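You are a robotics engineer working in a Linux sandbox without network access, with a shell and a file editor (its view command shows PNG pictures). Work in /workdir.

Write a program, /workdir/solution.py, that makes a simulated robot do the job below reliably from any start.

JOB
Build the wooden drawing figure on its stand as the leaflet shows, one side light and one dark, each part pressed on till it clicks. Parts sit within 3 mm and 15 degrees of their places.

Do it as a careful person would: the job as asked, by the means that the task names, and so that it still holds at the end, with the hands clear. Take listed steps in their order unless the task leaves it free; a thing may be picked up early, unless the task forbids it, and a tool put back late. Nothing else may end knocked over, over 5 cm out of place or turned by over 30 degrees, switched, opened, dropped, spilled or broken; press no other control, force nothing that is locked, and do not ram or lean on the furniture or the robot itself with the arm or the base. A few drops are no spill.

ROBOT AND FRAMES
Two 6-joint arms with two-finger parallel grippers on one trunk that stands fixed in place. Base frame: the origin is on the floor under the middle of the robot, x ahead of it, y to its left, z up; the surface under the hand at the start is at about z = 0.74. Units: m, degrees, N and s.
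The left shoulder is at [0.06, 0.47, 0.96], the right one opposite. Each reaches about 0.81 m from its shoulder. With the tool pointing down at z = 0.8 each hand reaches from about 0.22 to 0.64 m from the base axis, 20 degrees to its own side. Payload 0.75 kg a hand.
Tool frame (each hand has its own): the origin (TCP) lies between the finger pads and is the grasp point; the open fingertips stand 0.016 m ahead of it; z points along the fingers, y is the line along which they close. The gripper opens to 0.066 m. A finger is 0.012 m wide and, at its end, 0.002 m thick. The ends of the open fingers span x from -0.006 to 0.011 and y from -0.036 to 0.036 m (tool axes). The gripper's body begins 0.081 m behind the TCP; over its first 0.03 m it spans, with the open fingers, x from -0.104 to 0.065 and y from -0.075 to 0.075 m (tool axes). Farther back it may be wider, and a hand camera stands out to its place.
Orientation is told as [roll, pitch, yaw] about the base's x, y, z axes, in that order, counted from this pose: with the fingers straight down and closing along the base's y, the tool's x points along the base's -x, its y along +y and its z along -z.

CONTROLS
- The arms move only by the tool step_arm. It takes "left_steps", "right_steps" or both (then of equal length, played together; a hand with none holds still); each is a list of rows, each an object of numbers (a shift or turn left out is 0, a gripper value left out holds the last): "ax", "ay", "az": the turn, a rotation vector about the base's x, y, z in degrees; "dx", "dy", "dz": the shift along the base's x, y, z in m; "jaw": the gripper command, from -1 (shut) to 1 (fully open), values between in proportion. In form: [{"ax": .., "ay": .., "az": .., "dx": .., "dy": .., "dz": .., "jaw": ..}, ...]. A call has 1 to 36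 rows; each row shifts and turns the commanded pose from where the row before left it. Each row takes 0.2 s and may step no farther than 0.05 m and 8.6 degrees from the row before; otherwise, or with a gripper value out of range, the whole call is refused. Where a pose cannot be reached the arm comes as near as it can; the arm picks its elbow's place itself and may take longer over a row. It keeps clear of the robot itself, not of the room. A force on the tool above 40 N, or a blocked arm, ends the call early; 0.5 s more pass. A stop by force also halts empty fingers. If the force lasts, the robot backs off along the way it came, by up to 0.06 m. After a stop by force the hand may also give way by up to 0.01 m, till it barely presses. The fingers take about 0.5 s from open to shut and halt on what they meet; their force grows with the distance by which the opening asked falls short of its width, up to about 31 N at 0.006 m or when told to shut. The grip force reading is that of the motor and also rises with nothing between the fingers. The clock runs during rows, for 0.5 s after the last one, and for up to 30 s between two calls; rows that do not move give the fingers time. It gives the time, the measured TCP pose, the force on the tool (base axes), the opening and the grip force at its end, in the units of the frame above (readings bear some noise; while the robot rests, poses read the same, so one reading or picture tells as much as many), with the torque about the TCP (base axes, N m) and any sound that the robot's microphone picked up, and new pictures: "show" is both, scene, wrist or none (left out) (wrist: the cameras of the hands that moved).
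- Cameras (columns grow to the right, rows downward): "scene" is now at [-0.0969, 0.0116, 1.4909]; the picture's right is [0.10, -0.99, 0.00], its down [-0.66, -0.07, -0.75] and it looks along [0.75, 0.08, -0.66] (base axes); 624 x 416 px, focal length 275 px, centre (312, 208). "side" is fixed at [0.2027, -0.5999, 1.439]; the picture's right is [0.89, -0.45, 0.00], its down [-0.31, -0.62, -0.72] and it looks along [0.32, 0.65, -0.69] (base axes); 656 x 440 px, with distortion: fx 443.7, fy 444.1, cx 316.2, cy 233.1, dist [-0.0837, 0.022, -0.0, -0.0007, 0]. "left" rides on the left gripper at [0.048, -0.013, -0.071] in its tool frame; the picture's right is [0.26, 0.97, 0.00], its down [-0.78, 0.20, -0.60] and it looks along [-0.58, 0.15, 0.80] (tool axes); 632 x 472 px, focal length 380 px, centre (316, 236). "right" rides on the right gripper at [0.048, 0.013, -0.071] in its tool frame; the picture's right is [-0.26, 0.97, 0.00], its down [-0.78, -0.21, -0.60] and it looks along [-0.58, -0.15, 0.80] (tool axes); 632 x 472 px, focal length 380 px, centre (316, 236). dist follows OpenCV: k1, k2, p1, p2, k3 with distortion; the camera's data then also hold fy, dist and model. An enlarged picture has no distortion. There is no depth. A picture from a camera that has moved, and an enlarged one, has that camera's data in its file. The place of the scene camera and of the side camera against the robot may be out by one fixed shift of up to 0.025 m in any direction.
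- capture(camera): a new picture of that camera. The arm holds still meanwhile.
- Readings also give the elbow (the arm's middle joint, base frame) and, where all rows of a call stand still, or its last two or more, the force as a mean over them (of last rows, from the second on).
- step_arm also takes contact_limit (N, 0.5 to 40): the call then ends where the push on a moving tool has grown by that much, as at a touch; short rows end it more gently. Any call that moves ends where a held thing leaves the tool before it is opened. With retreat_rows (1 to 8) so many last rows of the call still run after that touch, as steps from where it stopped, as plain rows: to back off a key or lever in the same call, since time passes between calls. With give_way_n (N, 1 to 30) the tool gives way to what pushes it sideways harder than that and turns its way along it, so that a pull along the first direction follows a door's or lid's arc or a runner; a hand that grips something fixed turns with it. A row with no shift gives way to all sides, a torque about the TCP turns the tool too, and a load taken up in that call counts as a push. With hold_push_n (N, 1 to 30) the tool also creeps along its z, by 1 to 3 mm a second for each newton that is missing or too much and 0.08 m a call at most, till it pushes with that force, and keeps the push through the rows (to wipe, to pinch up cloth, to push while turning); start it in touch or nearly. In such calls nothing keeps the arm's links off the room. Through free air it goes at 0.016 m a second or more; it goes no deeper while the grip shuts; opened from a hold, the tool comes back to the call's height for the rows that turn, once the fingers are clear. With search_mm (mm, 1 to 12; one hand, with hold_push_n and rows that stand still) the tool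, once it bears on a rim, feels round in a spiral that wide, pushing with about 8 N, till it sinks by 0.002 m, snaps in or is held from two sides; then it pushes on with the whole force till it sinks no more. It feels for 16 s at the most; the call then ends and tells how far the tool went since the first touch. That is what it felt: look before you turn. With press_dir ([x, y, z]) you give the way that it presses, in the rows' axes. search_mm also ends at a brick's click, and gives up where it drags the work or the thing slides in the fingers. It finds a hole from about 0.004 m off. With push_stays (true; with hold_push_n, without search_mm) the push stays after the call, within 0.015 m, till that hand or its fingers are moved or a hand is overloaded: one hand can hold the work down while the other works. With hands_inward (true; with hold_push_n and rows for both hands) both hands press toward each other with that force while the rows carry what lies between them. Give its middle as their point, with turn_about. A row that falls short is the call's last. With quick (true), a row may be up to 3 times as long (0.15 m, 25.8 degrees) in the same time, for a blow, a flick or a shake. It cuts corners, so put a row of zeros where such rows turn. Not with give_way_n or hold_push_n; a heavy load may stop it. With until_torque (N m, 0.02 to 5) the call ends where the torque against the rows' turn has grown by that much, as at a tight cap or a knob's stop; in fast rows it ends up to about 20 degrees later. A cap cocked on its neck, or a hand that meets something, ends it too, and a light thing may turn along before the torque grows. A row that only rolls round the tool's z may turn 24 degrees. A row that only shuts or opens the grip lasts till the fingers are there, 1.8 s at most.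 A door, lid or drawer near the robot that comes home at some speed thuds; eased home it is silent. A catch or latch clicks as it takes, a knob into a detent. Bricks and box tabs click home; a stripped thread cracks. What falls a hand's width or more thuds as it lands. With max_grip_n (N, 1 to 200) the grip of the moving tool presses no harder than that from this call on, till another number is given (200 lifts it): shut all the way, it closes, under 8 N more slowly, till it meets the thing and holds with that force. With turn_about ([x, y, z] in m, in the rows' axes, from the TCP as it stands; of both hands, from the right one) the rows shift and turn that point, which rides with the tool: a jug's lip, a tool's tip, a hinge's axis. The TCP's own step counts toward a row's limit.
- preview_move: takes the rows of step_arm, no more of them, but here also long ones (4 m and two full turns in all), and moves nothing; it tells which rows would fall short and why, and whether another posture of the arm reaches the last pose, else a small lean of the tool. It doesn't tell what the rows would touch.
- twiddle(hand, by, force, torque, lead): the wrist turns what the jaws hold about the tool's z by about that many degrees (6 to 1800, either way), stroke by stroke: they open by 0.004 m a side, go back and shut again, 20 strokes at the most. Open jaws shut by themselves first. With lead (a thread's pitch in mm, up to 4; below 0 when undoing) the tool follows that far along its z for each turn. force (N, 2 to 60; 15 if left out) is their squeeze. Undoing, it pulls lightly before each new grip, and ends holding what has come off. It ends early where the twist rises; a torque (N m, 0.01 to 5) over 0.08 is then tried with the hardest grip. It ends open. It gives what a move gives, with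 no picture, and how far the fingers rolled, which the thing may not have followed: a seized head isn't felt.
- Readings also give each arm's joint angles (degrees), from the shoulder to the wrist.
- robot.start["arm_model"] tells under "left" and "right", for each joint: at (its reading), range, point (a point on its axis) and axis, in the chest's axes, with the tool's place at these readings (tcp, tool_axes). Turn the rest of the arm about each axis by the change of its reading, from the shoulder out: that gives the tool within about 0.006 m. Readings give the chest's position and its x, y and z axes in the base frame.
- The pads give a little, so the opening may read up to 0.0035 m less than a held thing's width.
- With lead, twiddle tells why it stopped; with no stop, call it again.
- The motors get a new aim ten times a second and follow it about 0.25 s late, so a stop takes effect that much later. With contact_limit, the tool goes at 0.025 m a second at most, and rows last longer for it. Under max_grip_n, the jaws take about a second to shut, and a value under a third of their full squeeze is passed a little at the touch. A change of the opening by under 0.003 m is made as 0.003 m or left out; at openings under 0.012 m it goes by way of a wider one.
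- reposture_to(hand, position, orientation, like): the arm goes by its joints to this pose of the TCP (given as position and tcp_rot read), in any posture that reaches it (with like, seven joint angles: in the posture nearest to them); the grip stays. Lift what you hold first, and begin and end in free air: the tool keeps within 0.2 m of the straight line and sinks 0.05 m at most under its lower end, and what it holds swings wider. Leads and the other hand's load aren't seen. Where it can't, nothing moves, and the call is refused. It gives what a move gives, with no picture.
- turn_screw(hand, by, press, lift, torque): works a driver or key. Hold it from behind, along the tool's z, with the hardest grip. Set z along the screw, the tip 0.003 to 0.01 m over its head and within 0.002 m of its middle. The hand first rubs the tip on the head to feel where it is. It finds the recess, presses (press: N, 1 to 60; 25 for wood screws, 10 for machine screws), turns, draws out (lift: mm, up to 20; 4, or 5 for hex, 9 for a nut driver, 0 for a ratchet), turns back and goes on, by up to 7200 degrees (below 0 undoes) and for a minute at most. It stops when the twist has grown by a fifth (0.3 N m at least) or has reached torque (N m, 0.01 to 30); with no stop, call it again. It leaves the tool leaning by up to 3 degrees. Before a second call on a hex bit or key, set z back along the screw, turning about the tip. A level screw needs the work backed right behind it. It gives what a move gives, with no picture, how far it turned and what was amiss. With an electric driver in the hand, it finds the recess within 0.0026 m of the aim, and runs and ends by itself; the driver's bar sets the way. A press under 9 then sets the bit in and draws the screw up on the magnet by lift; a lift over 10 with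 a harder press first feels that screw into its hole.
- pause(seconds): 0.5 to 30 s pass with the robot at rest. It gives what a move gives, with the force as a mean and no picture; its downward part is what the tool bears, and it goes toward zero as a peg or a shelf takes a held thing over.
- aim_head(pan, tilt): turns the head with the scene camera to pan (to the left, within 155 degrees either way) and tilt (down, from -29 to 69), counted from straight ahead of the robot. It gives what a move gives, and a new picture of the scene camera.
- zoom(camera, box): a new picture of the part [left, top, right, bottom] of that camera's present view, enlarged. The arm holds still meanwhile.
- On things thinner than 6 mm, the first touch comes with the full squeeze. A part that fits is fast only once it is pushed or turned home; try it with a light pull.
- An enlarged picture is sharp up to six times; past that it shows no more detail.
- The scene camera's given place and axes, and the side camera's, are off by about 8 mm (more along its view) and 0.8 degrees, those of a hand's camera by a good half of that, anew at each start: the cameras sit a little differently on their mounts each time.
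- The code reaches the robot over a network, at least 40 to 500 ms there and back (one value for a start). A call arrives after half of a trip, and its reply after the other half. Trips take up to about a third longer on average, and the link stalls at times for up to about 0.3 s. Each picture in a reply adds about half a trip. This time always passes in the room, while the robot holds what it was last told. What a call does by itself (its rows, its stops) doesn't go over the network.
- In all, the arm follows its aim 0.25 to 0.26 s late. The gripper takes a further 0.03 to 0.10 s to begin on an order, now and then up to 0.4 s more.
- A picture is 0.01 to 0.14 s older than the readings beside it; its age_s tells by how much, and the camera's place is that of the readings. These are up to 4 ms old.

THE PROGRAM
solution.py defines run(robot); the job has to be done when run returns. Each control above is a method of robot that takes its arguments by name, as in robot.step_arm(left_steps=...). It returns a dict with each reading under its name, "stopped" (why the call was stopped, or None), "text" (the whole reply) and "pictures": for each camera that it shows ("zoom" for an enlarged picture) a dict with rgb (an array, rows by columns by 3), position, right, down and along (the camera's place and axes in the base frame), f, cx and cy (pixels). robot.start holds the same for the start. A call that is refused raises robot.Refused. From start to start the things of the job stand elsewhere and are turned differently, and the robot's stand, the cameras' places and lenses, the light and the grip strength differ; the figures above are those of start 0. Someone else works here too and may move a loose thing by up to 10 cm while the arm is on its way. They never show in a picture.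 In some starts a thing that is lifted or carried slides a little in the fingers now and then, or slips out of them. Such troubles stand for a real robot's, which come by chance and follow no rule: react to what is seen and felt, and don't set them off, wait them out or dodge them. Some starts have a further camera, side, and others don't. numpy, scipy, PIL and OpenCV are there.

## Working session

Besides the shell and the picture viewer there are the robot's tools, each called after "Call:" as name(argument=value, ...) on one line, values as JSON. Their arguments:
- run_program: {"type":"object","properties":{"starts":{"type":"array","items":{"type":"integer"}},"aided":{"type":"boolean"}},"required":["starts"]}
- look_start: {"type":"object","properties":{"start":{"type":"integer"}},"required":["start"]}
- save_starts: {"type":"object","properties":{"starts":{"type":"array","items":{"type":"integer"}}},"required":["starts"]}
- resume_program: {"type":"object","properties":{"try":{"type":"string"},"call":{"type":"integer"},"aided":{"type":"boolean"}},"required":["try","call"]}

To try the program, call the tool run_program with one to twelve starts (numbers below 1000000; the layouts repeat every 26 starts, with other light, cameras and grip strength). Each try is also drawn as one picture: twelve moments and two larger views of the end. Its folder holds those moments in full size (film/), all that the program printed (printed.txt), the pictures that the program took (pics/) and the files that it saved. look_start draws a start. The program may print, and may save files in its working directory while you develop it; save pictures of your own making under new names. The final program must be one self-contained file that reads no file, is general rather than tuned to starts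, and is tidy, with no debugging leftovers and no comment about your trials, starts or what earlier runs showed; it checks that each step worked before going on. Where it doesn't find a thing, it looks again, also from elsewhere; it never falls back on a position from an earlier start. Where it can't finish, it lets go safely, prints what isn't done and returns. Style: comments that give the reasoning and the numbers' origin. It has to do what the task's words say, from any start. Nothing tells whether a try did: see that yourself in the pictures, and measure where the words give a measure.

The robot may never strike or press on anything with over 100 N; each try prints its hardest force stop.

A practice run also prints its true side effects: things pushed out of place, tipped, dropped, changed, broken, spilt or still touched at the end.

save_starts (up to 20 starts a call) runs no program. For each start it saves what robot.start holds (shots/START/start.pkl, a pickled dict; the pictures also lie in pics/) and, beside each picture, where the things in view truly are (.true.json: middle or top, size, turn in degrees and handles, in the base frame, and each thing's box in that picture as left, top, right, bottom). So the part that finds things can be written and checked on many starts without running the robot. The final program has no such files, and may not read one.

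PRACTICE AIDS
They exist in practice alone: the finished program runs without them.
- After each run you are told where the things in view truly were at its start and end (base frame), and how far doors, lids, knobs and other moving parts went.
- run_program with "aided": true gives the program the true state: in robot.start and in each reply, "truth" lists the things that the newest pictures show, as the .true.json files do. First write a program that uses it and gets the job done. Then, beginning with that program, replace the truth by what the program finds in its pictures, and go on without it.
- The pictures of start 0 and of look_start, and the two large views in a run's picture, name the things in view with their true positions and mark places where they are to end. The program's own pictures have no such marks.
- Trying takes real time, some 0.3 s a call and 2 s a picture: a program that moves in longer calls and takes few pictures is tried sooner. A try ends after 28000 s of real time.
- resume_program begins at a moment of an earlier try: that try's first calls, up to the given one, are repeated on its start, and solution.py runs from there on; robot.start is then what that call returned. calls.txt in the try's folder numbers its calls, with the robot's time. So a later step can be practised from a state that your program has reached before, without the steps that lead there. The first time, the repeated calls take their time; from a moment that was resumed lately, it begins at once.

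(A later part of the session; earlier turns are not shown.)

```bash
cd /workdir && cat src/f_plan.py
```

```text
# ---------------------------------------------------------------------------
# Choosing grips and ways
# ---------------------------------------------------------------------------

# Where each kind can be held: a point between the pads (mm); the bearings about its axis from which the
# hand may come (0: from +y, closing across x); how poor a hold that is for pressing it on; by how many
# degrees the fingers may close askew; how far their tips reach past the point (mm); and whether they
# close along its axis instead.
Hold = collections.namedtuple("Hold", "point bearings cost play overlap endwise", defaults=(13, 9, False))
# Wood slips on the pads at about 17 degrees. An oval that is held across its width flips unless it is met squarely.
TOUCHY = 4.5
HOLDS = {
    # A foot is pressed on with a short grip, which keeps the tips above its sole.
    "foot": [Hold((0, -10, 8.5), (90, 270), np.inf, 5), Hold((0, -12, 8.5), (0, 180), np.inf),
             Hold((0, -12, 8.5), (0, 180), 0, overlap=4.5), Hold((0, -14, 7), (90, 270), np.inf, endwise=True)],
    "shin": [Hold((0, 0, 30), (0,), 0), Hold((0, 0, 42), (0,), 1), Hold((0, 0, 20), (0,), 0.5)],
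    "thigh": [Hold((0, 0, 32), (0,), 0), Hold((0, 0, 46), (0,), 1), Hold((0, 0, 22), (0,), 0.5)],
    "upper arm": [Hold((0, 0, 26), (0,), 0), Hold((0, 0, 36), (0,), 0.7)],
    "forearm": [Hold((0, 0, 21), (0,), 0), Hold((0, 0, 28), (0,), 0.7)],
    "hand": [Hold((0, 0, 22), (0,), 0, TOUCHY), Hold((0, 0, 22), (90,), 0)],
    "head": [Hold((0, 0, 29), (0,), 0)],
    "hips": [Hold((0, 0, 9), (0,), 0, TOUCHY, 13), Hold((0, 0, 13), (90,), 0),
             Hold((-13, 0, 16), (0,), np.inf, endwise=True), Hold((13, 0, 16), (0,), np.inf, endwise=True)],
    # The chest's flanks taper by 14 degrees, which leaves little friction for pressing.
    "chest": [Hold((0, 0, 28), (0, 180), 10, TOUCHY, 13), Hold((0, 0, 22), (0, 180), 10.5, TOUCHY),
              Hold((0, 0, 50), (90, 270), 1), *(Hold(ball, (), np.inf, overlap=6) for ball in ((0, 0, 7), (-39, 0, 52), (39, 0, 52)))],
    "stand": [Hold((0, 0, 120), range(0, 360, 15), 0, 5), Hold((0, 0, 140), range(0, 360, 15), 1, 5)],
}
# The ways in which the fingers may meet a part askew: the share of its lean that they ignore, and a yaw (degrees).
TWISTS = [(0, 0), (0.5, 0), (1, 0), (0, 4), (0, -4), (1, 12), (1, -12)]
# How far the hand may lean from square to the part's axis, over its pin.
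LEANS = (-53, -46, -40, -28, -15, 0, 10, 20, 28, 34, 40, 46, 53, 60, 75, 90)
# The fingers come down this much wider than the part.
CLEARANCE = 13 * MM
# The middle of what the fingertips hold, in the tool's frame.
PINCH = shift(PADS * MM, 0, 8 * MM)

# What one more carry costs, against the costs of grips and postures; and the cost of what leads nowhere.
CARRY, HOPELESS = 6, 45

Grips = collections.namedtuple("Grips", "poses widths overlaps costs plays rough firm")
# One carry: the part's pose before and after it, the tool's pose on the part, the part's width there,
# and how the fingers meet it (one of the twists).
Step = collections.namedtuple("Step", "cost arm start goal grip width twist firm rough final")


@functools.cache
def skin(name, spacing):
    """Points all over a thing's surface."""
    out = []
    for piece in SHAPES[name]:
        axes = [np.linspace(low, high, int((high - low) / spacing) + 2) for low, high in zip(piece.points.min(0), piece.points.max(0))]
        grid = np.stack(np.meshgrid(*axes), -1).reshape(-1, 3)
        heights = grid @ piece.planes[:, :3].T + piece.planes[:, 3]
        shell = np.abs(heights.max(1)) < 0.6 * spacing
        out.append((grid - piece.planes[heights.argmax(1), :3] * heights.max(1, keepdims=True))[shell])
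    return np.vstack(out)


def flanks(points):
    """How far to either side (+y, -y) the fingers have to be open for points in the tool's frame."""
    z, half, inner = np.array(FINGER)[[4, 2, 0]].T * MM
    x, y, along = points[(points[:, 2] < z[-1]) & (np.abs(points[:, 0] - PADS * MM) < np.interp(points[:, 2], z, half))].T
    return [(side * y - np.interp(along, z, inner)).max(initial=-STROKE) for side in (1, -1)]


def grip_on(name, at, lean, flip, overlap):
    """The tool's pose on a part, the part's width there and the overlap, or None if the hand doesn't fit.

    In the frame at, the fingers close along x and come from +y, leaning toward +z. Flip turns the hand over.
    """
    along = -np.array([0, np.cos(lean * DEG), np.sin(lean * DEG)])
    T = at @ frame(along, np.cross((-1 if flip else 1, 0, 0), along)) @ shift(-PADS * MM, 0, overlap - FINGER[0][0] * MM)
    local = apply(inv(T), skin(name, 2 * MM))
    left, right = flanks(local)
    if left + right < STROKE - 3 * MM and min(piece.outside(local[::5]).min() for piece in HAND_BODY) > 10 * MM:
        return T @ shift(0, (left - right) / 2, 0), left + right, overlap
    return None


@functools.cache
def grips_on(name):
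    """The grips that hold a part squarely, with their costs for pressing it on."""
    out = []
    for hold in HOLDS[kind_of(name)]:
        for bearing, lean, flip in itertools.product(hold.bearings, LEANS, (False, True)):
            at = shift(*np.multiply(hold.point, MM)) @ rz(bearing * DEG)
            if hold.endwise:
                at = at @ rx((90 - LYING.get(kind_of(name), 90)) * DEG) @ ry(np.pi / 2)
            # A hand that leans little leaves the joint in view; unflipped, its own camera sees the joint too.
            pressing = hold.cost + ((lean - 20) / 30) ** 2 + 0.5 * flip if lean > -20 else np.inf
            if name == "stand":
                # The hand's camera has to see the stand's base.
                pressing = hold.cost + ((lean - 70) / 30) ** 2 if lean > (70 if flip else 20) else np.inf
            if (hold.overlap >= 9 and name != "stand" or pressing < np.inf) and (grip := grip_on(name, at, lean, flip, hold.overlap * MM)):
                out.append((*grip, pressing, hold.play, 0, hold.play != TOUCHY))
    return out


def slant(name, T, width):
    """The steepest slope (an angle) down which a squeeze could drive a part: out of the fingers, or round."""
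    points = apply(inv(T @ PINCH), skin(name, 1.2 * MM))
    points = points[np.hypot(points[:, 0], points[:, 2]) < 0.03]
    moves = [(np.eye(4), 1), (shift(0, 0, 3 * MM), 3 * MM), (shift(3 * MM), 3 * MM), (shift(-3 * MM), 3 * MM)]
    moves += [(way(turned * DEG), 10 * DEG * width * 0.7) for way in (rx, rz) for turned in (10, -10)]
    widths = [sum(flanks(apply(PINCH @ move, points))) for move, _ in moves]
    return np.arctan(max((widths[0] - other) / (2 * way) for other, (_, way) in zip(widths, moves)))


def rough_grips(thing):
    """Grips from all around on a part as it lies. They only serve to fetch it from where no good one reaches.

    They cost the more, the more on the slant the pads meet the part and the farther from its middle.
    """
    out, kind = [], kind_of(thing.name)
    for point, overlap in {(hold.point, hold.overlap) for hold in HOLDS[kind] if not hold.endwise}:
        at = apply(thing.T, np.multiply(point, MM))
        for yaw, way in itertools.product(range(0, 360, 10), ((28, False), (40, False), (46, True))):
            if grip := grip_on(thing.name, inv(thing.T) @ shift(*at) @ rz(yaw * DEG) @ rx(np.pi / 2), *way, overlap * MM):
                slope = slant(thing.name, *grip[:2])
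                cost = 4 + (slope / (8 * DEG)) ** 2 + (np.linalg.norm(at - thing.centre) / 0.02) ** 2
                firm = slope < 10 * DEG and (kind not in OVAL or grip[1] < 1.6 * MM * np.max(PROFILES[kind], 0)[1])
                out += [(*grip, np.inf, 0, cost, firm)] * int(cost < 30)
    return out


def twist_on(thing, share, yaw):
    """The turn (base axes) of one of the twists."""
    leaning = lean(thing)
    return rz(yaw * DEG) @ turn(leaning * share * (np.linalg.norm(leaning) < 30 * DEG and kind_of(thing.name) not in ROUND))


def twisted(T, twists):
    """Tool poses turned about their fingertips."""
    T = T @ PINCH
    T[..., :3, :3] = twists[..., :3, :3] @ T[..., :3, :3]
    return T @ inv(PINCH)


def opening_for(widths, twists):
    return np.minimum(widths + CLEARANCE + 20 * MM * np.abs(twists[..., 0, 1]), STROKE)


BODY_POINTS = np.vstack([piece.points for piece in HAND_BODY])


def on_robot(arm, T):
    """Whether the hand is where the robot won't let it go: at its own base or by the arm's column."""
    points = np.vstack([BODY_POINTS[::2] * (1, 0, 1), np.multiply([(0, -25, 16), (0, 25, 16), (0, -75, -85), (0, 75, -85)], MM)])
    x, y, z = np.moveaxis(points @ np.swapaxes(T[..., :3, :3], -1, -2) + (T[..., None, :3, 3] - arm.shoulder), -1, 0)
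    meets = ((x < 0.14) & (z < -0.118) | (x < 0.172) & (z < -0.18) | (np.hypot(x, y) < np.where(z < -0.07, 0.18, 0.13))).any(-1)
    for barred in arm.barred:
        meets |= (np.linalg.norm(T[..., :3, 3] - barred[:3, 3], axis=-1) < 0.03) & alike(T, barred, 18)
    return meets


def strain(arm, T):
    """The cost of postures: none in the middle of the joints' ranges, endless beyond them."""
    q = arm.joints(T)
    spare = np.minimum(q - RANGES[:, 0], RANGES[:, 1] - q)
    # The tool lies up to 6 degrees from where it is read; the straighter the wrist, the more the rolls turn for that.
    spare[..., 3::2] = (spare[..., 3::2] + 7 * DEG) * np.sin(q[..., 4:5]) - 7 * DEG
    cost = 3 * (np.clip(1 - spare / (np.array([10, 10, 30, 15, 20, 15]) * DEG), 0, 1) ** 2).sum(-1)
    cost = np.where((spare < 0).any(-1), np.nan, cost)
    fair = ~np.isnan(cost)
    fair[fair] = ~on_robot(arm, T[fair])
    return np.where(fair, cost, np.inf)


def lowest(T, points):
    return (T[..., 2, :3] @ points.T).min(-1) + T[..., 2, 3]


class Obstacles:
    """What an arm has to keep clear of, as clouds of points, and the table."""

    def __init__(self, board, things, clutter):
        self.board, self.things = board, list(things)
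        pins = apply(board.T, [(u * MM, v * MM, z * MM) for u, v in BOARD_PINS for z in (2, 5, 8)])
        self.fine = np.vstack([pins] + [apply(thing.T, skin(thing.name, 3 * MM)) for thing in self.things])
        self.coarse = np.vstack([pins, clutter] + [apply(thing.T, skin(thing.name, 8 * MM)) for thing in self.things])

    def tips(self, T, opening):
        """How far the fingertips are above the floor, with the board counted 3 mm wider."""
        corners = np.zeros(np.shape(opening) + (4, 3)) + [((PADS + x) * MM, 0, FINGER[0][0] * MM) for x in (-5.5, 5.5) * 2]
        corners[..., 1] = np.multiply.outer(np.add(opening, 2 * MM) / 2, (1, 1, -1, -1))
        corners = corners @ np.swapaxes(T[..., :3, :3], -1, -2) + T[..., None, :3, 3]
        return (corners[..., 2] - self.board.raised(corners) - np.where(self.board.inside(corners) > -3 * MM, FLOOR, TABLE)).min(-1)

    def backed_off(self, T, opening):
        """Poses drawn back along the fingers till the tips clear the floor, and by how much."""
        back = np.clip((0.5 * MM - self.tips(T, opening)) / np.maximum(-T[..., 2, 2], 0.05), 0, None)
        T = T.copy()
        T[..., :3, 3] -= T[..., :3, 2] * back[..., None]
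        return T, back

    def finger_room(self, T, opening):
        near = self.fine[np.abs(self.fine - T[:3, 3]).max(1) < 0.1]
        local = apply(inv(T), np.vstack([near, T[:3, 3] + 1]))
        return min(piece.outside(local).min() for piece in fingers(round(opening, 3)))

    def body_room(self, arm, T, more=()):
        """The least room around hand and forearm (and more pieces in the tool's frame) at one pose."""
        local = apply(inv(T), self.coarse)
        local = np.vstack([local[np.abs(local + (0.02, 0, 0.09)).max(1) < 0.2], np.ones(3)])
        pieces = [*HAND_BODY, *more]
        room = min(piece.outside(local).min() for piece in pieces)
        room = min(room, min(lowest(T, piece.points) for piece in pieces) - FLOOR)
        elbow, wrist, _ = arm.links(arm.joints(T, anyhow=True))
        high = self.coarse[self.coarse[:, 2] > min(wrist[2], elbow[2]) - 0.08] - wrist
        share = np.clip(high @ (elbow - wrist) / FORE ** 2, 0, 1)
        return min(room, np.linalg.norm(high - share[:, None] * (elbow - wrist), axis=1).min(initial=1) - 0.04)

    def crowding(self, arm, poses, opening, least=6 * MM):
        """The cost of how near the hand comes to things along these poses.

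        Fingertips are placed to a millimetre or two and may brush a loose part. The hand's body may be
        6 mm from where it is thought to be.
        """
        body = min(self.body_room(arm, T) for T in poses)
        if body < least:
            return np.inf
        finger = min(self.finger_room(T, opening) for T in poses)
        if finger < -2 * MM:
            return np.inf
        return (max(0, 4 * MM - finger) / (2 * MM)) ** 2 + (max(0, 20 * MM - body) / (7 * MM)) ** 2

    def reaching(self, arm, T, opening):
        """The cost of the room on the way in to a grip."""
        return self.crowding(arm, [T, T @ shift(0, 0, -0.02), hover(T, 0.04), lookout(T)], opening)

    def free_spots(self, thing, keep_off, count=3):
        """That many spots on either side where a part has most room on a flat floor, away from some points; with their costs."""
        x, y = np.meshgrid(np.arange(0.30, 0.54, 0.015), np.arange(-0.40, 0.41, 0.015))
        spots = np.column_stack([x.ravel(), y.ravel(), np.zeros(x.size)])
        spots[:, 2] = self.board.floor(spots)
        size = np.linalg.norm(thing.points - thing.middle, axis=1).max()
        room = KDTree(self.coarse[self.coarse[:, 2] < FLOOR + 0.1, :2]).query(spots[:, :2])[0]
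        room = np.minimum(room, np.abs(self.board.inside(spots)) + 0.01) - size
        costs = (np.where(room > 3 * MM, (1 - ramp(room, 0, 0.035)) ** 2 * 3, np.inf)
                 + ((spots[:, 0] - 0.41) / 0.1) ** 2 + ((np.abs(spots[:, 1]) - 0.2) / 0.12) ** 2
                 + 20 * ramp(KDTree(np.array(keep_off)[:, :2]).query(spots[:, :2])[0] - size, 0.15, 0.06))
        chosen = []
        for side in [1, -1] * count:
            best = np.where(side * spots[:, 1] > 0, costs, np.inf).argmin()
            if np.isfinite(costs[best]):
                chosen.append((spots[best], costs[best]))
            costs = np.where(np.linalg.norm(spots - spots[best], axis=1) < 0.05, np.inf, costs)
        return chosen

    def vantage(self, arm, point, ways, costs):
        """The hand's pose that shows a point best, with the camera at the end of one of these ways from it."""
        # The point is to show above the picture's middle, clear of the fingers.
        T = np.array([[frame(-way, np.cross(way, (0.6, 0.8, 0.01)), point + way) @ rz(roll * DEG) @ rx(-0.25)
                       for roll in range(0, 360, 15)] for way in ways]) @ inv(arm.camera)
        far = np.abs(arm.joints(T, anyhow=True) - arm.q) @ (0.3, 0.3, 0.3, 0.2, 0.2, 0.2)
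        around = self.coarse[np.linalg.norm(self.coarse - point, axis=1) > 0.03] - point

        def extra(index):
            way = ways[index[0]]
            aside = np.linalg.norm(around - np.clip(around @ way / (way @ way), 0, 1)[:, None] * way, axis=1).min()
            room = self.body_room(arm, T[index], fingers(STROKE))
            if room < 0.025 or on_robot(arm, shift(-0.03, 0, -0.03) @ T[index]):
                return np.inf
            return 10 * ramp(aside, 0.025, 0.005) + 5 * ramp(room, 0.06, 0.025)
        index = cheapest(strain(arm, T) + far + (costs + RANDOM.uniform(0, 0.5, len(ways)))[:, None], extra, 120)[1]
        return T[index] if index else None

    def route(self, arm, goal, wanted):
        """Joint angles that lead from the arm's posture to the goal's with the room wanted; None if none do."""
        more = list(fingers(round(arm.opening, 3)))
        if arm.load:
            held = apply(arm.grip, arm.load.points) / MM
            more.append(Piece(held[ConvexHull(held).vertices], ""))
        ends = [arm.q, goal]
        poses = arm.tool(np.array(ends))
        rooms, spots, cornered = np.array([self.body_room(arm, T, more) for T in poses]), poses[:, :3, 3], on_robot(arm, poses)

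        def clear(a, b):
            count = int(np.abs(b - a) @ (0.5, 0.5, 0.4, 0.2, 0.25, 0.12) / 0.02) + 2
            for T in arm.tool(np.linspace(a, b, count))[np.argsort(np.abs(np.arange(count) % 4 - 2), kind="stable")]:
                # Near its ends, the way needs only the room that these have.
                far = np.linalg.norm(T[:3, 3] - spots, axis=1)
                need = min(wanted, *(rooms - 2 * MM + 0.15 * np.maximum(0, far - 0.06)))
                if self.body_room(arm, T, more) < need or on_robot(arm, T) and not (cornered & (far < 0.05)).any():
                    return False
            return True

        stops = [shift(0, 0, up) @ arm.tool(q) @ shift(0, 0, -back) for q in ends for up, back in ((0.06, 0), (0.04, 0.07), (0.14, 0.04))]
        stops += [shift(x, y * arm.side, z) @ rz(-arm.side * a) @ ry(b)
                  for x, y, z, a, b in RANDOM.uniform((0.22, 0.1, 0.9, -0.3, 2.0), (0.5, 0.45, 1.2, 1.5, 3.1), (14, 5))]
        nodes = np.array(ends + [q for q in arm.joints(np.array(stops)) if not np.isnan(q).any()])
        lengths = np.linalg.norm((nodes[:, None] - nodes) * (0.5, 0.5, 0.4, 0.15, 0.2, 0.08), axis=2) + 0.03
        checked = set()
        while True:
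            before = dijkstra(lengths, indices=0, return_predecessors=True)[1]
            if before[1] < 0:
                return None
            chain = [1]
            while chain[0]:
                chain.insert(0, before[chain[0]])
            for a, b in zip(chain, chain[1:]):
                if (a, b) not in checked and not clear(nodes[a], nodes[b]):
                    lengths[a, b] = lengths[b, a] = 0
                    break
                checked.add((a, b))
            else:
                return list(nodes[chain[1:]])


def lookout(T, back=0.075):
    """A pose short of T from which the camera has T's spot in view and the fingers don't hide it."""
    return T @ shift(0.15 * back, 0, -back)


def hover(T, up=0.03, back=0.0):
    return shift(0, 0, up) @ T @ shift(0, 0, -back)


def entry(T):
    """The pose from which a part is brought to its seat: clear of the figure, even if the arm is 15 mm off."""
    return hover(T, 0.03, 0.04)


def table_poses(arm, name, places, grips, obstacles, twists=np.eye(4)):
    """The tool's poses for each place and grip, their costs, and the openings on the way there."""
    T = twisted(places[..., None, :, :] @ grips.poses, twists)
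    opening = opening_for(grips.widths, twists) + np.zeros(T.shape[:-2])
    down = -T[..., 2, 2]
    T, back = obstacles.backed_off(T, opening)
    # How far the tips still reach past the part's middle. Along a slim part, a leaning fingertip's corner counts, too.
    corner = 2 * MM if kind_of(name) in ("foot", "head") else 5 * MM
    overlap = grips.overlaps - back + corner * np.minimum(np.abs(T[..., 2, 0]) / np.maximum(down, 0.05), 1)
    cost = np.full(back.shape, np.inf)
    fair = (overlap > 1.5 * MM) & (down > 0.05) & (lowest(T, BODY_POINTS) > FLOOR + 6 * MM)
    skew = np.arcsin(np.clip(T[fair][:, 2, 1], -1, 1))
    cost[fair] = (strain(arm, T[fair]) + np.minimum(strain(arm, lookout(T[fair])), 20) + (skew / (12 * DEG)) ** 2
                  + (np.clip(5.5 * MM - overlap[fair], 0, None) / (1.2 * MM)) ** 2)
    return T, cost, opening


def cheapest(guesses, extra, limit=60):
    """Goes through options by their first costs, adding the extra cost of each, till none can be cheaper.

    Gives the best total and its index.
    """
    best = np.inf, None
    for flat in np.argsort(guesses, axis=None)[:limit]:
        index = np.unravel_index(flat, guesses.shape)
        if guesses[index] >= best[0] - 0.2:
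            break
        total = guesses[index] + extra(index)
        if total < best[0]:
            best = total, index
    return best


def seat_costs(arm, name, T, holds):
    """The first costs of pressing a part on from these tool poses, given those of the holds."""
    cost = holds + np.where(lowest(T, BODY_POINTS) < FLOOR + 6 * MM, np.inf, 0)
    fair = np.isfinite(cost)
    cost[fair] += strain(arm, T[fair]) + strain(arm, entry(T[fair]))
    if name != "stand":
        # From its own side of the figure, a hand leaves the joint in view of the head and of the other
        # hand. From the other side it would have to reach past the rod.
        side = ("light" in name) - ("dark" in name) or arm.side
        across = side * unit(T[..., :2, 2])[..., 1]
        weight = 3 if kind_of(name) in LIMBS else 1
        cost += np.where(across > 0.3, np.inf, weight * (1.5 * (1 + across) + 2 * (side != arm.side)))
    return cost


def best_seat(arm, T, costs, width, obstacles, room):
    """The least cost of pressing a part on from one of these tool poses, with that much room, and its index."""
    opening = min(width + 5 * MM, STROKE)
    return cheapest(costs, lambda index: 2 * obstacles.crowding(arm, [T[index], entry(T[index])], opening, room), 12)


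class Planner:
    """Plans how one part gets to one of its goals: at once, or by way of a spot where it is taken anew.

    The obstacles are those of now, and later those that there will be when it is taken anew.
    """

    def __init__(self, arms, thing, goals, obstacles, spent, later, rough):
        self.arms, self.thing, self.obstacles, self.later, self.spent = arms, thing, obstacles, later, spent
        self.name, self.turns = thing.name, symmetries(thing.name)
        # Of the poses that look alike, the one with y uppermost comes first, as it does among the rests.
        starts = max(thing.T @ self.turns, key=lambda T: T[2, 1]) @ self.turns
        self.grips = Grips(*map(np.array, zip(*grips_on(self.name), *(rough_grips(Thing(self.name, starts[0])) if rough else []))))
        twists = [twist for twist in TWISTS if twist[0] == 0 or twist[1] or kind_of(self.name) not in ROUND]
        self.twists, self.starts = np.repeat(twists, len(starts), 0), np.tile(starts, (len(twists), 1, 1))
        turns = np.repeat([twist_on(thing, *twist) for twist in twists], len(starts), 0)
        closing = (self.starts[:, None] @ self.grips.poses)[..., :3, 1]
        askew = np.arccos(np.clip(np.einsum("jki,jil,jkl->jk", closing, turns[:, :3, :3], closing), -1, 1)) / DEG
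        awkward = np.where(askew < self.grips.plays + 0.01, askew / 3 + 0.3 * self.twists.any(1)[:, None], np.inf) + self.grips.rough
        awkward[1:, self.grips.rough > 0] = np.inf
        self.goals = (goals[:, None] @ self.turns).reshape(-1, 4, 4)
        self.takes, self.seats = {}, {}
        for arm in arms:
            T, cost, opening = table_poses(arm, self.name, self.starts, self.grips, obstacles, turns[:, None])
            cost = cost + awkward
            for side, failed in spent[self.name]:
                # Grips like one that has failed cost more.
                cost = cost + 4 * (side == arm.name) * ramp(np.einsum("...ij,ij", T[..., :3, :3], failed[:3, :3]), 2.5, 3)
            self.takes[arm] = T, cost, opening
            T = self.goals[:, None] @ self.grips.poses
            self.seats[arm] = T, seat_costs(arm, self.name, T, self.grips.costs)
        self.seat = functools.cache(self.seat)
        self.take = functools.cache(self.take)

    def seat(self, arm, k):
        """The cost of pressing the part on with this grip, and the goal for it."""
        T, cost = self.seats[arm]
        total, index = best_seat(arm, T[:, k], cost[:, k], self.grips.widths[k], self.later, 12 * MM)
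        return total, self.goals[index] if index else None

    def take(self, arm, j, k):
        T, _, opening = self.takes[arm]
        return self.obstacles.reaching(arm, T[j, k], opening[j, k])

    def step(self, cost, arm, j, k, goal, final):
        return Step(cost, arm, self.starts[j], goal, self.grips.poses[k], self.grips.widths[k], self.twists[j],
                    self.grips.firm[k], self.grips.rough[k] > 0, final)

    def sway(self, arm, starts, ends):
        """The cost of how far the stand tilts halfway between tool poses for each grip: tilted, it spins round its rod."""
        if self.name != "stand":
            return 0
        halfway = arm.tool((arm.joints(starts, anyhow=True) + arm.joints(ends, anyhow=True)) / 2)
        return (np.arccos(np.clip((halfway @ inv(self.grips.poses))[..., 2, 2], -1, 1)) / (8 * DEG)) ** 2

    def direct(self):
        """The best step that takes the part straight to its goal, or None."""
        steps = []
        for arm in self.arms:
            T, cost, _ = self.takes[arm]
            least = self.seats[arm][1].min(0)

            def extra(index):
                seat = self.seat(arm, index[1])[0]
                return seat if np.isinf(seat) else seat - least[index[1]] + self.take(arm, *index)
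            total, index = cheapest(cost + least + self.sway(arm, T, self.seats[arm][0][0]), extra, 150)
            if index:
                steps.append(self.step(total, arm, *index, self.seat(arm, index[1])[1], True))
        return min(steps, key=lambda step: step.cost, default=None)

    def by_way_of(self, places, costs, doubt):
        """The best step that puts the part down at one of these places, or None.

        Its cost counts the carries after it. Those after the next count by the doubt, as nothing is known of the room for them.
        """
        places = places[:, None] @ (self.turns[:1] if kind_of(self.name) in ROUND else self.turns)
        there = {arm: table_poses(arm, self.name, places, self.grips, self.obstacles) for arm in self.arms}
        # Costs by place, arm, symmetry and grip; and by arm and grip, of going on from such a hold.
        touch = np.stack([there[arm][1] for arm in self.arms], 1) + self.grips.rough
        onward = np.array([[[self.seat(arm, k)[0] if usable else np.inf for k, usable in enumerate(row)]]
                           for arm, row in zip(self.arms, np.isfinite(touch).any((0, 2)))])
        onward = onward + np.stack([self.sway(arm, there[arm][0], self.seats[arm][0][0]) + np.zeros_like(there[arm][1])
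                                    for arm in self.arms], 1)
        for _ in range(2):
            worth = costs + (touch + onward).min((1, 2, 3))
            onward = np.minimum(onward, doubt * CARRY + (touch + worth[:, None, None, None]).min((0, 2))[:, None])
        ahead = touch + onward
        # A part may be moved just to get it out of the way, while its own seat is still blocked.
        least = np.minimum(ahead.min((1, 2, 3)), HOPELESS)

        @functools.cache
        def go_on(p):
            def extra(index):
                T, _, opening = there[self.arms[index[0]]]
                return self.later.reaching(self.arms[index[0]], T[p][index[1:]], opening[p][index[1:]])
            return min(cheapest(ahead[p], extra, 8)[0], HOPELESS) - least[p]

        # A rough hold may leave the part anyhow between the fingers, so it is only put down as it lay.
        upset = np.where((places[..., 2, :3] @ self.starts[0, 2, :3] < 0.8)[..., None] & (self.grips.rough > 0), np.inf, 0)
        steps = []
        for arm in self.arms:
            cost, (put, put_cost, opening) = self.takes[arm][1], there[arm]
            usable = np.isfinite(put_cost).any((0, 1))
            # For each grip, the cost of the best way to take the part with it, and that way.
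            first, best = np.full(cost.shape[1], np.inf), np.zeros(cost.shape[1], int)
            for flat in np.argsort(np.where(usable, cost, np.inf), axis=None)[:200]:
                j, k = np.unravel_index(flat, cost.shape)
                if usable[k] and np.isfinite(cost[j, k]) and np.isinf(first[k]):
                    first[k], best[k] = cost[j, k] + self.take(arm, j, k), j
            carry = first + put_cost + upset + self.sway(arm, self.takes[arm][0][best, np.arange(len(best))], put)
            total, index = cheapest(carry + (costs + least)[:, None, None],
                                    lambda index: go_on(index[0]) + self.obstacles.reaching(arm, put[index], opening[index]), 200)
            if index:
                p, j, k = index
                steps.append(self.step(total, arm, best[k], k, places[p, j], False))
        return min(steps, key=lambda step: step.cost, default=None)
```

```bash
cd /workdir && cat src/i_work.py
```

```text
# ---------------------------------------------------------------------------
# Handling the parts
# ---------------------------------------------------------------------------

class Worker(Foreman):
    """Takes parts, puts them down and presses them on."""

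    def inspect(self, arm, thing, reach):
        """Looks at a thing from a hand, and seeks it nearby if it doesn't lie as was thought. Tells whether it does."""
        view, hand, _ = self.look(arm, reach)
        if thing.score < 0.6:
            self.take_stock(TopView([view], [hand]))
        if self.things.get(thing.name) is thing and thing.score < 0.45:
            self.forget(thing.name)
        return self.things.get(thing.name) is thing

    def take(self, name, step):
        """Takes a part as planned. Gives False, with the hand empty, if it doesn't lie as was thought."""
        arm, thing = step.arm, self.things[name]
        thing.T, opening = step.start, opening_for(step.width, twist_on(thing, *step.twist))

        def goal():
            return self.obstacles(thing).backed_off(twisted(thing.T @ step.grip, twist_on(thing, *step.twist)), opening)[0]

        def close_in():
            for up, back in ((0, 0.03), (6 * MM, 6 * MM)):
                arm.reach(hover(goal(), up, back))
                self.look(arm, 0)
                if thing.score < 0.35:
                    return False
            for _ in range(3):
                arm.reach(hover(goal(), -0.5 * MM), pace=0.25)
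                miss = (arm.where() - goal())[:3, 3]
                if np.linalg.norm(miss) < 2.5 * MM and miss[2] < 0.8 * MM:
                    break
            log("miss", miss / MM, rotvec(inv(goal()) @ arm.where()) / DEG, "tips", self.obstacles().tips(arm.where(), arm.opening) / MM, "lean", lean(thing) / DEG)
            # Farther off than the arm scatters, a finger has landed on something. Heights are least sure.
            return np.linalg.norm(miss[:2]) < 3.5 * MM and abs(miss[2]) < 6.5 * MM

        def squeeze(force, under, over):
            """Tells whether the fingers halt within these bounds of the part's width. A rough grip may turn the part."""
            arm.shut(force)
            log("closed", force, arm.opening / MM, step.width / MM)
            # The chest's flanks slip by 2 mm before they hold.
            least = 0 if step.rough else step.width - under - 2 * MM * (not step.firm and name == "chest")
            if max(least, EMPTY) < arm.opening < step.width + over:
                return True
            arm.jaws(max(opening, min(arm.opening + 9 * MM, STROKE)))
            return False

        planned = goal()
        self.spent[name].append((arm.name, planned))
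        self.park(self.other(arm))
        arm.jaws(opening)
        self.go(arm, lookout(planned))
        if not self.inspect(arm, thing, 0.025) or np.any(np.greater(gap(planned, goal()), (0.012, 12 * DEG))):
            return False
        # Squeezed hard, a part that isn't held squarely shoots off; so the grip is tried gently first,
        # and doubtful grips are only as firm as the part's weight asks for. The pads give by up to 3.5 mm.
        heavy = name in ("hips", "chest")
        force = 200 if step.firm else (14 if heavy else 8) if step.rough else 16 if step.final else 12
        if not (close_in() and squeeze(5, 2.6 * MM, np.inf) and squeeze(force, 4 * MM, 4.5 * MM)):
            arm.reach(hover(arm.where(), 3 * MM, 0.02), lookout(planned))
            self.inspect(arm, thing, 0.01)
            return False
        # The pads centre the part and square it by about half; along their faces it stays as it lay.
        slip = inv(arm.where() @ PINCH) @ thing.T @ step.grip @ PINCH
        arm.grip = PINCH @ shift(*slip[:3, 3] * (1, 0, 1)) @ turn(rotvec(slip) * (0.5, 1, 0.5)) @ inv(step.grip @ PINCH)
        arm.load, arm.source = self.things.pop(name), arm.where()
        # The stand weighs 0.6 kg; the parts are too light to matter.
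        arm.weight = 5.9 if name == "stand" else 0.0
        arm.reach(hover(arm.source, 0.02), hover(arm.source, 0.05))
        self.look_in_hand(arm)
        return True

    def look_in_hand(self, arm, known=False):
        """Finds how the load sits between the fingers. Gives the hand's view, the hand and the load.

        One view tells some turns poorly, so a pose that is known is kept while it fits.
        """
        view, hand = self.hand_view(arm)
        if arm.opening < EMPTY:
            raise Setback(f"the {arm.load.name} has left the fingers")
        pads, tried = hand.T @ PINCH, []
        swung = [] if known else itertools.product([1], (32, -32, 50, -50), [0])
        for doubt, pitch, slide in [(0.1, 0, 0)] * known + [*itertools.product([1], (0, 15, -15), (0, 7, -7)), *swung]:
            part = Thing(arm.load.name, pads @ shift(slide * MM) @ ry(pitch * DEG) @ inv(pads) @ hand.T @ arm.grip)
            slack = Slack([part], pads, doubt * np.array([3, 1.5, 3]), doubt * np.array([5, 10, 4]))
            fit([view], [part], [slack], (5, 4, 3, 2, 1, 1) if doubt == 1 else (1.5, 1), [hand, *self.figure])
            tried.append(part)
            if part.score > (0.55 if doubt == 1 else 0.42):
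                break
        part = max(tried, key=lambda part: part.score + 0.15 * (part is tried[0]))
        change = inv(pads) @ part.T @ inv(hand.T @ arm.grip) @ pads
        if part.score > 0.42:
            arm.grip = inv(hand.T) @ part.T
        part.T = hand.T @ arm.grip
        log("held", view, [part], [hand], change[:3, 3] / MM, rotvec(change) / DEG, arm.opening / MM, len(tried))
        return view, hand, part

    def let_go(self, arm, T):
        """Opens the hand a little, leaving its load at T."""
        thing, arm.load, arm.weight = arm.load, None, 0.0
        thing.T, self.things[thing.name] = T, thing
        # The arm stops pushing as the fingers open, but its command stays; that is taken back in one row.
        arm.jaws(min(arm.opening + 9 * MM, STROKE))
        arm.drive([arm.q + arm.lag(arm.q, 0)], 1.2)
        return thing

    def withdraw(self, arm):
        arm.reach(arm.where() @ shift(0, 0, -0.025), lookout(arm.where()))

    def put(self, arm, place, planned):
        """Puts a hand's load down at a place. If it has turned in the fingers, the planned tool pose is kept to as needed."""
        obstacles, middle = self.obstacles(arm), apply(place, arm.load.middle)
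        for share in (1, 0.7, 0.4, 0):
            T = blend(planned, place @ inv(arm.grip), share)
            T = shift(*middle - apply(T @ arm.grip, arm.load.middle)) @ T
            points = apply(T @ arm.grip, arm.load.points)
            T = hover(T, -min((points[:, 2] - self.board.floor(points)).min(), obstacles.tips(T, arm.opening)))
            if np.isfinite(strain(arm, np.array([T, lookout(T)])).sum() + obstacles.reaching(arm, T, arm.opening + 9 * MM)):
                break
        self.travel(arm, hover(T, 0.04))
        self.look(arm, 0.02)
        arm.reach(hover(T, 0.012))
        self.look(arm, 0)
        # If the arm has stayed well short already, the load has met something.
        if (arm.where() - T)[2, 3] < 0.012 + 9 * MM:
            arm.nudge(ORIGIN, T[:3, 3], -1.5 * MM, (1.5, 0))
        log("put down", share, (arm.where() - T)[:3, 3] / MM, arm.force)
        if arm.weight:
            arm.weight = 0.0
            arm.nudge(ORIGIN, T[:3, 3], -1.5 * MM, (9, 0))
        thing = self.let_go(arm, arm.where() @ arm.grip)
        thing.T = turn(lean(thing), thing.centre) @ thing.T
        self.board.bear(thing, thing.centre + UP)
        self.withdraw(arm)
        self.inspect(arm, thing, 0.01)

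    def seat(self, name):
        """A part's place on the pins that bear it, turned as the stand is."""
        places = [(self.things[below].T @ inv(seat_of(below)) @ seat_of(name))[:3, 3] for below in bearers_of(name)]
        return pose(self.site[:3, :3], np.mean(places, axis=0))

    def post_watcher(self, arm, point):
        """Brings a hand to where it sees a joint from the front and its own side, nearly level. Tells whether it can."""
        options = list(itertools.product((0.24, 0.30), (25, 40, 55), (12, 22, 34)))
        ways = [far * np.array([-np.sin(a * DEG) * np.cos(e * DEG), arm.side * np.cos(a * DEG) * np.cos(e * DEG), np.sin(e * DEG)])
                for far, a, e in options]
        costs = [((a - 35) / 20) ** 2 + ((e - 12) / 15) ** 2 + 5 * far for far, a, e in options]
        T = self.obstacles(arm).vantage(arm, point, ways, costs)
        if T is None:
            return False
        return bool(self.look_from(arm, T, 0.04)[2])

    def hand_zoom(self, arm, point, width):
        """An enlarged picture of what lies around a point in a hand's view, and that hand."""
        view = arm.lens
        view.T = arm.where() @ arm.camera
        pixel, depth = view.project(point)
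        size = view.size * min(width * view.f / depth / view.size[0], 1)
        corner = np.clip(pixel - size / 2, 0, view.size - size)
        return self.hand_view(arm, self.link("zoom", camera=arm.name, box=np.r_[corner, corner + size].tolist())["pictures"]["zoom"])

    def sight(self, arm, watcher, reach=0.0):
        """Measures the held part against its seat, from all sides that can see the joint.

        Gives the part's pose in the seat's frame. With a reach, the hand may be off by that much.
        """
        own, hand, part = self.look_in_hand(arm, known=True)
        before = {thing: thing.T for thing in self.figure}
        body = Thing("body", hand.T, HAND_BODY)
        rig, seat = [own, hand, body, part], self.seat(part.name)[:3, 3]
        point = (seat + part.centre) / 2 if reach else seat + 0.012 * UP
        eyes = [(self.scene_zoom(point),)] + ([self.hand_zoom(watcher, point, 0.16 + 4 * reach)] if watcher else [])
        views, screens = [eye[0] for eye in eyes], [hand, body, *eyes[-1][1:]]
        slacks = [Slack(eye, shift(*point), *sigmas) for eye, sigmas in zip(eyes, ((2, 0.3), (4, 1.5)))]
        if reach:
            for view, slack in zip(views, slacks):
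                fit_or_search([view], self.figure, [slack, self.figure_slack(0.5, 1)], (3, 2, 1.5), [*screens, part], self.figure, 0.012)
        bearers = [self.things[below] for below in bearers_of(part.name)]
        slacks = [Slack(rig, shift(*part.T[:3, 3]), 5, 2.5), Slack([part], hand.T @ PINCH, (1.5, 0.7, 1.5), (2, 4, 2)),
                  self.figure_slack(2, 1.5), *slacks]
        slacks += [Slack([below], below.T, 0.3, (0.1, 0.1, 0.1 if kind_of(below.name) in ROUND else 1))
                   for below in bearers if below.name != "stand"]
        fit_or_search([*views, own], [*self.figure, part], slacks, (4, 3, 2, 1.5, 1, 0.7) if reach else (2.5, 1.5, 1, 0.7),
                      screens, [*bearers, part], max(reach, 0.006))
        for view in views + [own]:
            log("", view, self.figure + [part], screens)
        if min(part.score, mean_score(self.figure)) < (0.38 if reach else 0.45):
            for thing, T in before.items():
                thing.T = T
            if reach:
                raise Setback(f"the {part.name} and its seat don't show where they should")
            return self.sight(arm, watcher, 0.012)
        arm.seen_at(hand.T)
        arm.grip = inv(hand.T) @ part.T
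        if watcher:
            watcher.seen_at(views[1].T @ inv(watcher.camera))
        miss = inv(self.seat(part.name)) @ part.T
        miss = miss @ max(symmetries(part.name), key=lambda way: np.trace(miss @ way))
        log("sight", miss[:3, 3] / MM, rotvec(miss) / DEG, "off", arm.off / MM, rotvec(arm.askew) / DEG, "site", self.site[:3, 3] / MM, rotvec(self.site) / DEG)
        return miss

    def seated(self, arm, height=0.0):
        """The tool's pose that holds its load squarely, that high over its seat, with the least turn."""
        name = arm.load.name
        poses = self.seat(name) @ shift(0, 0, height) @ symmetries(name) @ inv(arm.grip)
        return max(poses, key=lambda T: np.trace(T[:3, :3] @ arm.where()[:3, :3].T))

    def line_up(self, arm, watcher, top):
        """Brings a load to 5 mm over the pin's top, so that the shoulder alone can lower it on.

        Every correction scatters anew, so each round asks for less. The pin's rounded end makes up for the rest.
        """
        name = arm.load.name
        # A degree of yaw moves the hips' holes by 0.3 mm and the shoulders' pins by 0.65.
        limits = np.array([2, 2, 1.2 if name in ("hips", "chest") else 90 if kind_of(name) in ROUND else 4]) * DEG
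        for lenience in (1, 1.25, 1.6, 2, 2.5):
            askew = (np.abs(rotvec(self.sight(arm, watcher))) > lenience * limits).any()
            at, mouth = arm.grip[:3, 3], self.seat(name)[:3, 3] + (top - 0.5 * MM) * UP
            before = apply(arm.where(), at)
            if askew:
                arm.reach(self.seated(arm, top + 7 * MM), pace=0.25)
            elif arm.nudge(at, mouth, 5 * MM, (0.65, 3)):
                return
            settled = arm.settle(at, mouth, 5 * MM, (0.45, 2.5))
            moved = np.linalg.norm((apply(arm.where(), at) - before)[:2])
            log("settled", settled, askew, moved / MM)
            # Over a small correction the readings can be trusted without another look.
            if settled and not askew and moved < 1.2 * MM * lenience:
                return

    def insert(self, arm, watcher):
        """Lowers a load onto its pin."""
        name, owed = arm.load.name, self.unlatched()
        # The rod meets the hips 2 mm before the pins do.
        top = (PIN + 2 * (name == "hips")) * MM
        for _ in range(4):
            arm.reach(self.seated(arm, top + 0.01), pace=0.25)
            arm.settle(arm.grip[:3, 3], self.seat(name)[:3, 3] + top * UP, 6 * MM, (1, 3))
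            self.line_up(arm, watcher, top)
            seat = self.seat(name)[:3, 3]
            arm.nudge(arm.grip[:3, 3], seat + (top - 0.5 * MM) * UP, -3 * MM, (9, 0))
            log("dip", (inv(self.seat(name)) @ arm.where() @ arm.grip)[:3, 3] / MM, arm.force)
            arm.nudge(arm.grip[:3, 3], seat, 0, (0.8, 0))
            log("down", (inv(self.seat(name)) @ arm.where() @ arm.grip)[:3, 3] / MM, arm.force)
            # On the pin's rounded end the part may stick by friction; a light push frees it.
            if self.off_seat(arm)[2] > 3.5 * MM:
                self.push(arm, [3])
            if self.unlatched() < owed:
                return
            miss = self.sight(arm, watcher)
            # Part way down it may jam if it is tilted. On the hole's rim it stays higher, and aside.
            if 3.5 * MM < miss[2, 3] < 6.2 * MM and angle(miss[:3, 2], UP) > 2 * DEG:
                arm.reach(self.seated(arm), pace=0.25)
            if -3 * MM < miss[2, 3] < 7 * MM and np.linalg.norm(miss[:2, 3]) < (3 if miss[2, 3] < 6.2 * MM else 1) * MM:
                return
            arm.reach(hover(arm.where(), 0.016 - miss[2, 3]), pace=0.25)
        raise Setback(f"the {name} doesn't find its pin")

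    def mount(self, arm, grip):
        """Brings a hand's load onto its pin and presses it home. Grip is the hold that was planned."""
        name = arm.load.name
        self.follow_figure()
        T = self.seat(name) @ symmetries(name) @ inv(arm.grip)
        index = best_seat(arm, T, seat_costs(arm, name, T, 0), arm.opening, self.obstacles(), 7 * MM)[1]
        if index is None:
            raise Setback(f"the {name} sits too far askew in the fingers")
        self.travel(arm, entry(T[index]))
        self.look(arm, 0.03)
        watcher = self.other(arm)
        if not self.post_watcher(watcher, self.seat(name)[:3, 3] + 0.015 * UP):
            watcher = None
        self.sight(arm, watcher, 0.024)
        arm.reach(self.seated(arm, 0.028))
        self.link.snaps = min(self.link.snaps, len(self.built) - 1)
        owed = self.unlatched()
        for again in range(4):
            try:
                if again:
                    self.take_anew(arm, watcher, grip)
                else:
                    self.insert(arm, watcher)
                    arm.shut()
                height = self.press(arm, watcher)
                self.release(arm)
                arm.reach(arm.where() @ shift(0, 0, -0.025))
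            except Setback as setback:
                self.back_off(arm)
                if name not in self.built:
                    raise
                print(f"Setback at the {name}: {setback}.")
                log("SETBACK", setback)
                self.look(arm, 0.015)
                continue
            # A snap may come unheard between two calls. Till it is home, a part stands a millimetre high.
            if self.unlatched() <= 0 or height < 0.6 * MM and (again or self.unlatched() <= owed) or again > 1:
                break
        arm.reach(lookout(arm.where(), 0.05))
        log("BUILT", name, self.unlatched(), rotvec(inv(self.site) @ self.things[name].T) / DEG)

    def take_anew(self, arm, watcher, grip):
        """Takes hold of the figure's last part where it sits. A fresh grip leaves it straight on its pin."""
        part = self.figure[-1]
        T = max(part.T @ symmetries(part.name) @ grip, key=lambda T: np.trace(T @ inv(arm.where())))
        arm.reach(hover(T, 1.5 * MM, 0.02))
        arm.reach(hover(T, 1.5 * MM), pace=0.25)
        arm.shut(5)
        arm.shut()
        arm.load = self.things.pop(self.built.pop())
        arm.grip = max(inv(arm.where()) @ hover(part.T, 1 * MM) @ symmetries(part.name), key=lambda T: np.trace(T @ grip))
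        self.sight(arm, watcher, 0.008)

    def on_pin(self, arm):
        """Whether a hand's load is so far down its pin that it may have snapped home."""
        if not self.built or arm.load.name != self.to_do[0]:
            return False
        miss = self.off_seat(arm)
        return self.unlatched() < 0 or -3 * MM < miss[2] < 4.5 * MM and np.linalg.norm(miss[:2]) < 6 * MM

    def off_seat(self, arm):
        return (arm.where() @ arm.grip - self.seat(arm.load.name))[:3, 3]

    def release(self, arm):
        """Lets go of a part on its pin. It sets itself straight there, but keeps its yaw."""
        name = arm.load.name
        yaw = rotvec(max(inv(self.seat(name)) @ arm.where() @ arm.grip @ symmetries(name), key=np.trace))[2]
        T = self.seat(name) @ rz(0 if kind_of(name) in ROUND else yaw)
        self.built.append(name)
        return self.let_go(arm, T)

    def unlatched(self):
        """How many of the figure's joints aren't home, going by the sounds."""
        return len(self.built) - 1 - self.link.snaps

    def push(self, arm, forces):
        """Pushes a load straight down with one force after the other, till no joint is left to snap."""
        down, at = np.array([0, 1, 0, 0, 0, 0]), arm.grip[:3, 3]
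        q = arm.q.copy()
        q[1] -= self.off_seat(arm)[2] / arm.slopes(q, at)[2, 1]
        for force in forces:
            # Beside its pin or still on top of it, a part would only be pushed out of the fingers.
            if self.unlatched() < 0 or not -3 * MM < self.off_seat(arm)[2] < (5.5 * MM if force > 6 else np.inf):
                break
            arm.drive([q + arm.lag(q, down) + force * arm.thrust(q, at)])
            log("push", force, (inv(self.seat(arm.load.name)) @ arm.where() @ arm.grip)[:3, 3] / MM, arm.force, arm.opening / MM)

    def press(self, arm, watcher):
        """Pushes a load down till it snaps; that takes 5 to 8 N. Ends with a light push, and gives the height that is left."""
        self.push(arm, (3, 6, 9, 12, 15))
        arm.drive([arm.q + arm.lag(arm.q, 0) + 3 * arm.thrust(arm.q, arm.grip[:3, 3])])
        log("eased", (inv(self.seat(arm.load.name)) @ arm.where() @ arm.grip)[:3, 3] / MM, arm.force)
        height = self.sight(arm, watcher)[2, 3] if self.unlatched() >= 0 else 0
        if not self.on_pin(arm):
            raise Setback(f"the {arm.load.name} doesn't go down its pin")
        return height

    def advance(self):
        """Does the next carry."""
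        if self.built == ["stand"] and np.any(np.greater(gap(self.site, self.chosen_site), (0.03, 20 * DEG))):
            self.built.clear()
        self.lost &= set(self.missing)
        if self.lost != set(self.missing):
            self.survey()
        name = self.to_do[0]
        if name not in self.things:
            self.seek([name])
        if name not in self.things and self.built:
            self.seek_on_base(name)
        if name not in self.things:
            self.decoys.clear()
            raise Setback(f"the {name} is not to be seen")
        if name == "stand":
            self.chosen_site = self.choose_site()
            if self.chosen_site is self.things[name].T:
                self.built.append(name)
                return
        # The stand's rod is in the way of far parts, and the figure is from the shins on.
        other, step = self.hemmed_in() if name in ("stand", "light foot", "light shin") else (None, None)
        if other is None:
            other, step = self.next_step(name)
        log("STEP", other, step.arm.name, step.cost, step.final, step.rough, step.twist, step.firm, (step.goal @ step.grip)[:3, 2] * 10, (step.goal @ step.grip)[:3, 0] * 10)
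        if not self.take(other, step):
            # After three vain tries it may not be what it was taken for.
            if len(self.spent[other]) % 3 == 0 and other in self.things:
                self.forget(other)
        elif step.final and other != "stand":
            self.mount(step.arm, step.grip)
        else:
            self.put(step.arm, step.goal, step.goal @ step.grip)
            self.spent[other].clear()
            self.moved[other] += 1
            if other == "stand":
                self.survey()

    def put_aside(self, arm):
        """Puts a load down on a free spot, the way up that it was taken."""
        obstacles, taken, lay = self.obstacles(arm), arm.source, arm.source @ arm.grip
        spots = [(self.site[:3, 3], 0)] if arm.weight else obstacles.free_spots(arm.load, [self.site[:3, 3]])
        middle = apply(lay, arm.load.middle)
        options = [(shift(*(spot - middle) * (1, 1, 0)) @ turn((0, 0, yaw * DEG), middle), cost)
                   for spot, cost in spots for yaw in range(-90, 91, 15)] + [(np.eye(4), 20)]
        changes, costs = map(np.array, zip(*options))
        T = changes @ taken
        index = cheapest(costs + strain(arm, T) + strain(arm, lookout(T)),
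                         lambda index: obstacles.reaching(arm, hover(T[index], 0.005), arm.opening + 9 * MM))[1]
        change = changes[index or -1]
        self.put(arm, change @ lay, change @ taken)

    def back_off(self, arm):
        """Gets a hand into free air after a setback."""
        arm.step([{}])
        if arm.load and arm.opening < EMPTY:
            arm.load, arm.weight = None, 0.0
        near = self.obstacles().finger_room(arm.where(), arm.opening) < 0.04 or arm.where()[2, 3] < FLOOR + 0.05
        if arm.load and self.on_pin(arm):
            # Pulling at a part that has snapped home would lift the whole figure.
            self.release(arm)
        elif near and arm.load:
            arm.reach(hover(arm.where(), 0.014), pace=0.25)
        elif near:
            arm.jaws(min(arm.opening + 9 * MM, STROKE))
        if near:
            arm.reach(hover(arm.where(), 0.002, 0.02), hover(arm.where(), 0.015, 0.05))
        if arm.adrift:
            arm.anchor(arm.q + arm.lag(arm.q, 0))

    def rest(self):
        """Gets both hands empty and home."""
        for arm in self.arms:
            self.back_off(arm)
        for arm in self.arms:
            if arm.load:
                self.put_aside(arm)
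        for arm in self.arms:
            self.park(arm)

    def build(self):
        """Works through the leaflet, and gives up on a part only after many tries."""
        tries, upset = collections.Counter(), False
        while self.to_do and tries[self.to_do[0]] < 45:
            name = self.to_do[0]
            tries[name] += 1
            try:
                if upset:
                    self.rest()
                    self.survey()
                    upset = False
                else:
                    self.advance()
                if not self.to_do:
                    self.rest()
                    self.check_figure()
            except Setback as setback:
                print(f"Setback at the {name}: {setback}.")
                log("SETBACK", setback)
                tries[name] += 2
                upset = True


def run(robot):
    worker = Worker(robot)
    try:
        worker.begin()
        worker.build()
    except Setback as setback:
        print(f"Can't begin: {setback}.")
    for _ in range(3):
        try:
            worker.rest()
            break
        except Setback as setback:
            print(f"Setback while clearing the hands: {setback}.")
    if worker.to_do:
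        print("Not done:", ", ".join(worker.to_do))
    elif worker.unlatched() > 0:
        print(f"All parts are on their pins, but {worker.unlatched()} of them weren't heard to click.")
    else:
        print("The figure is built; every part was heard to click.")
```

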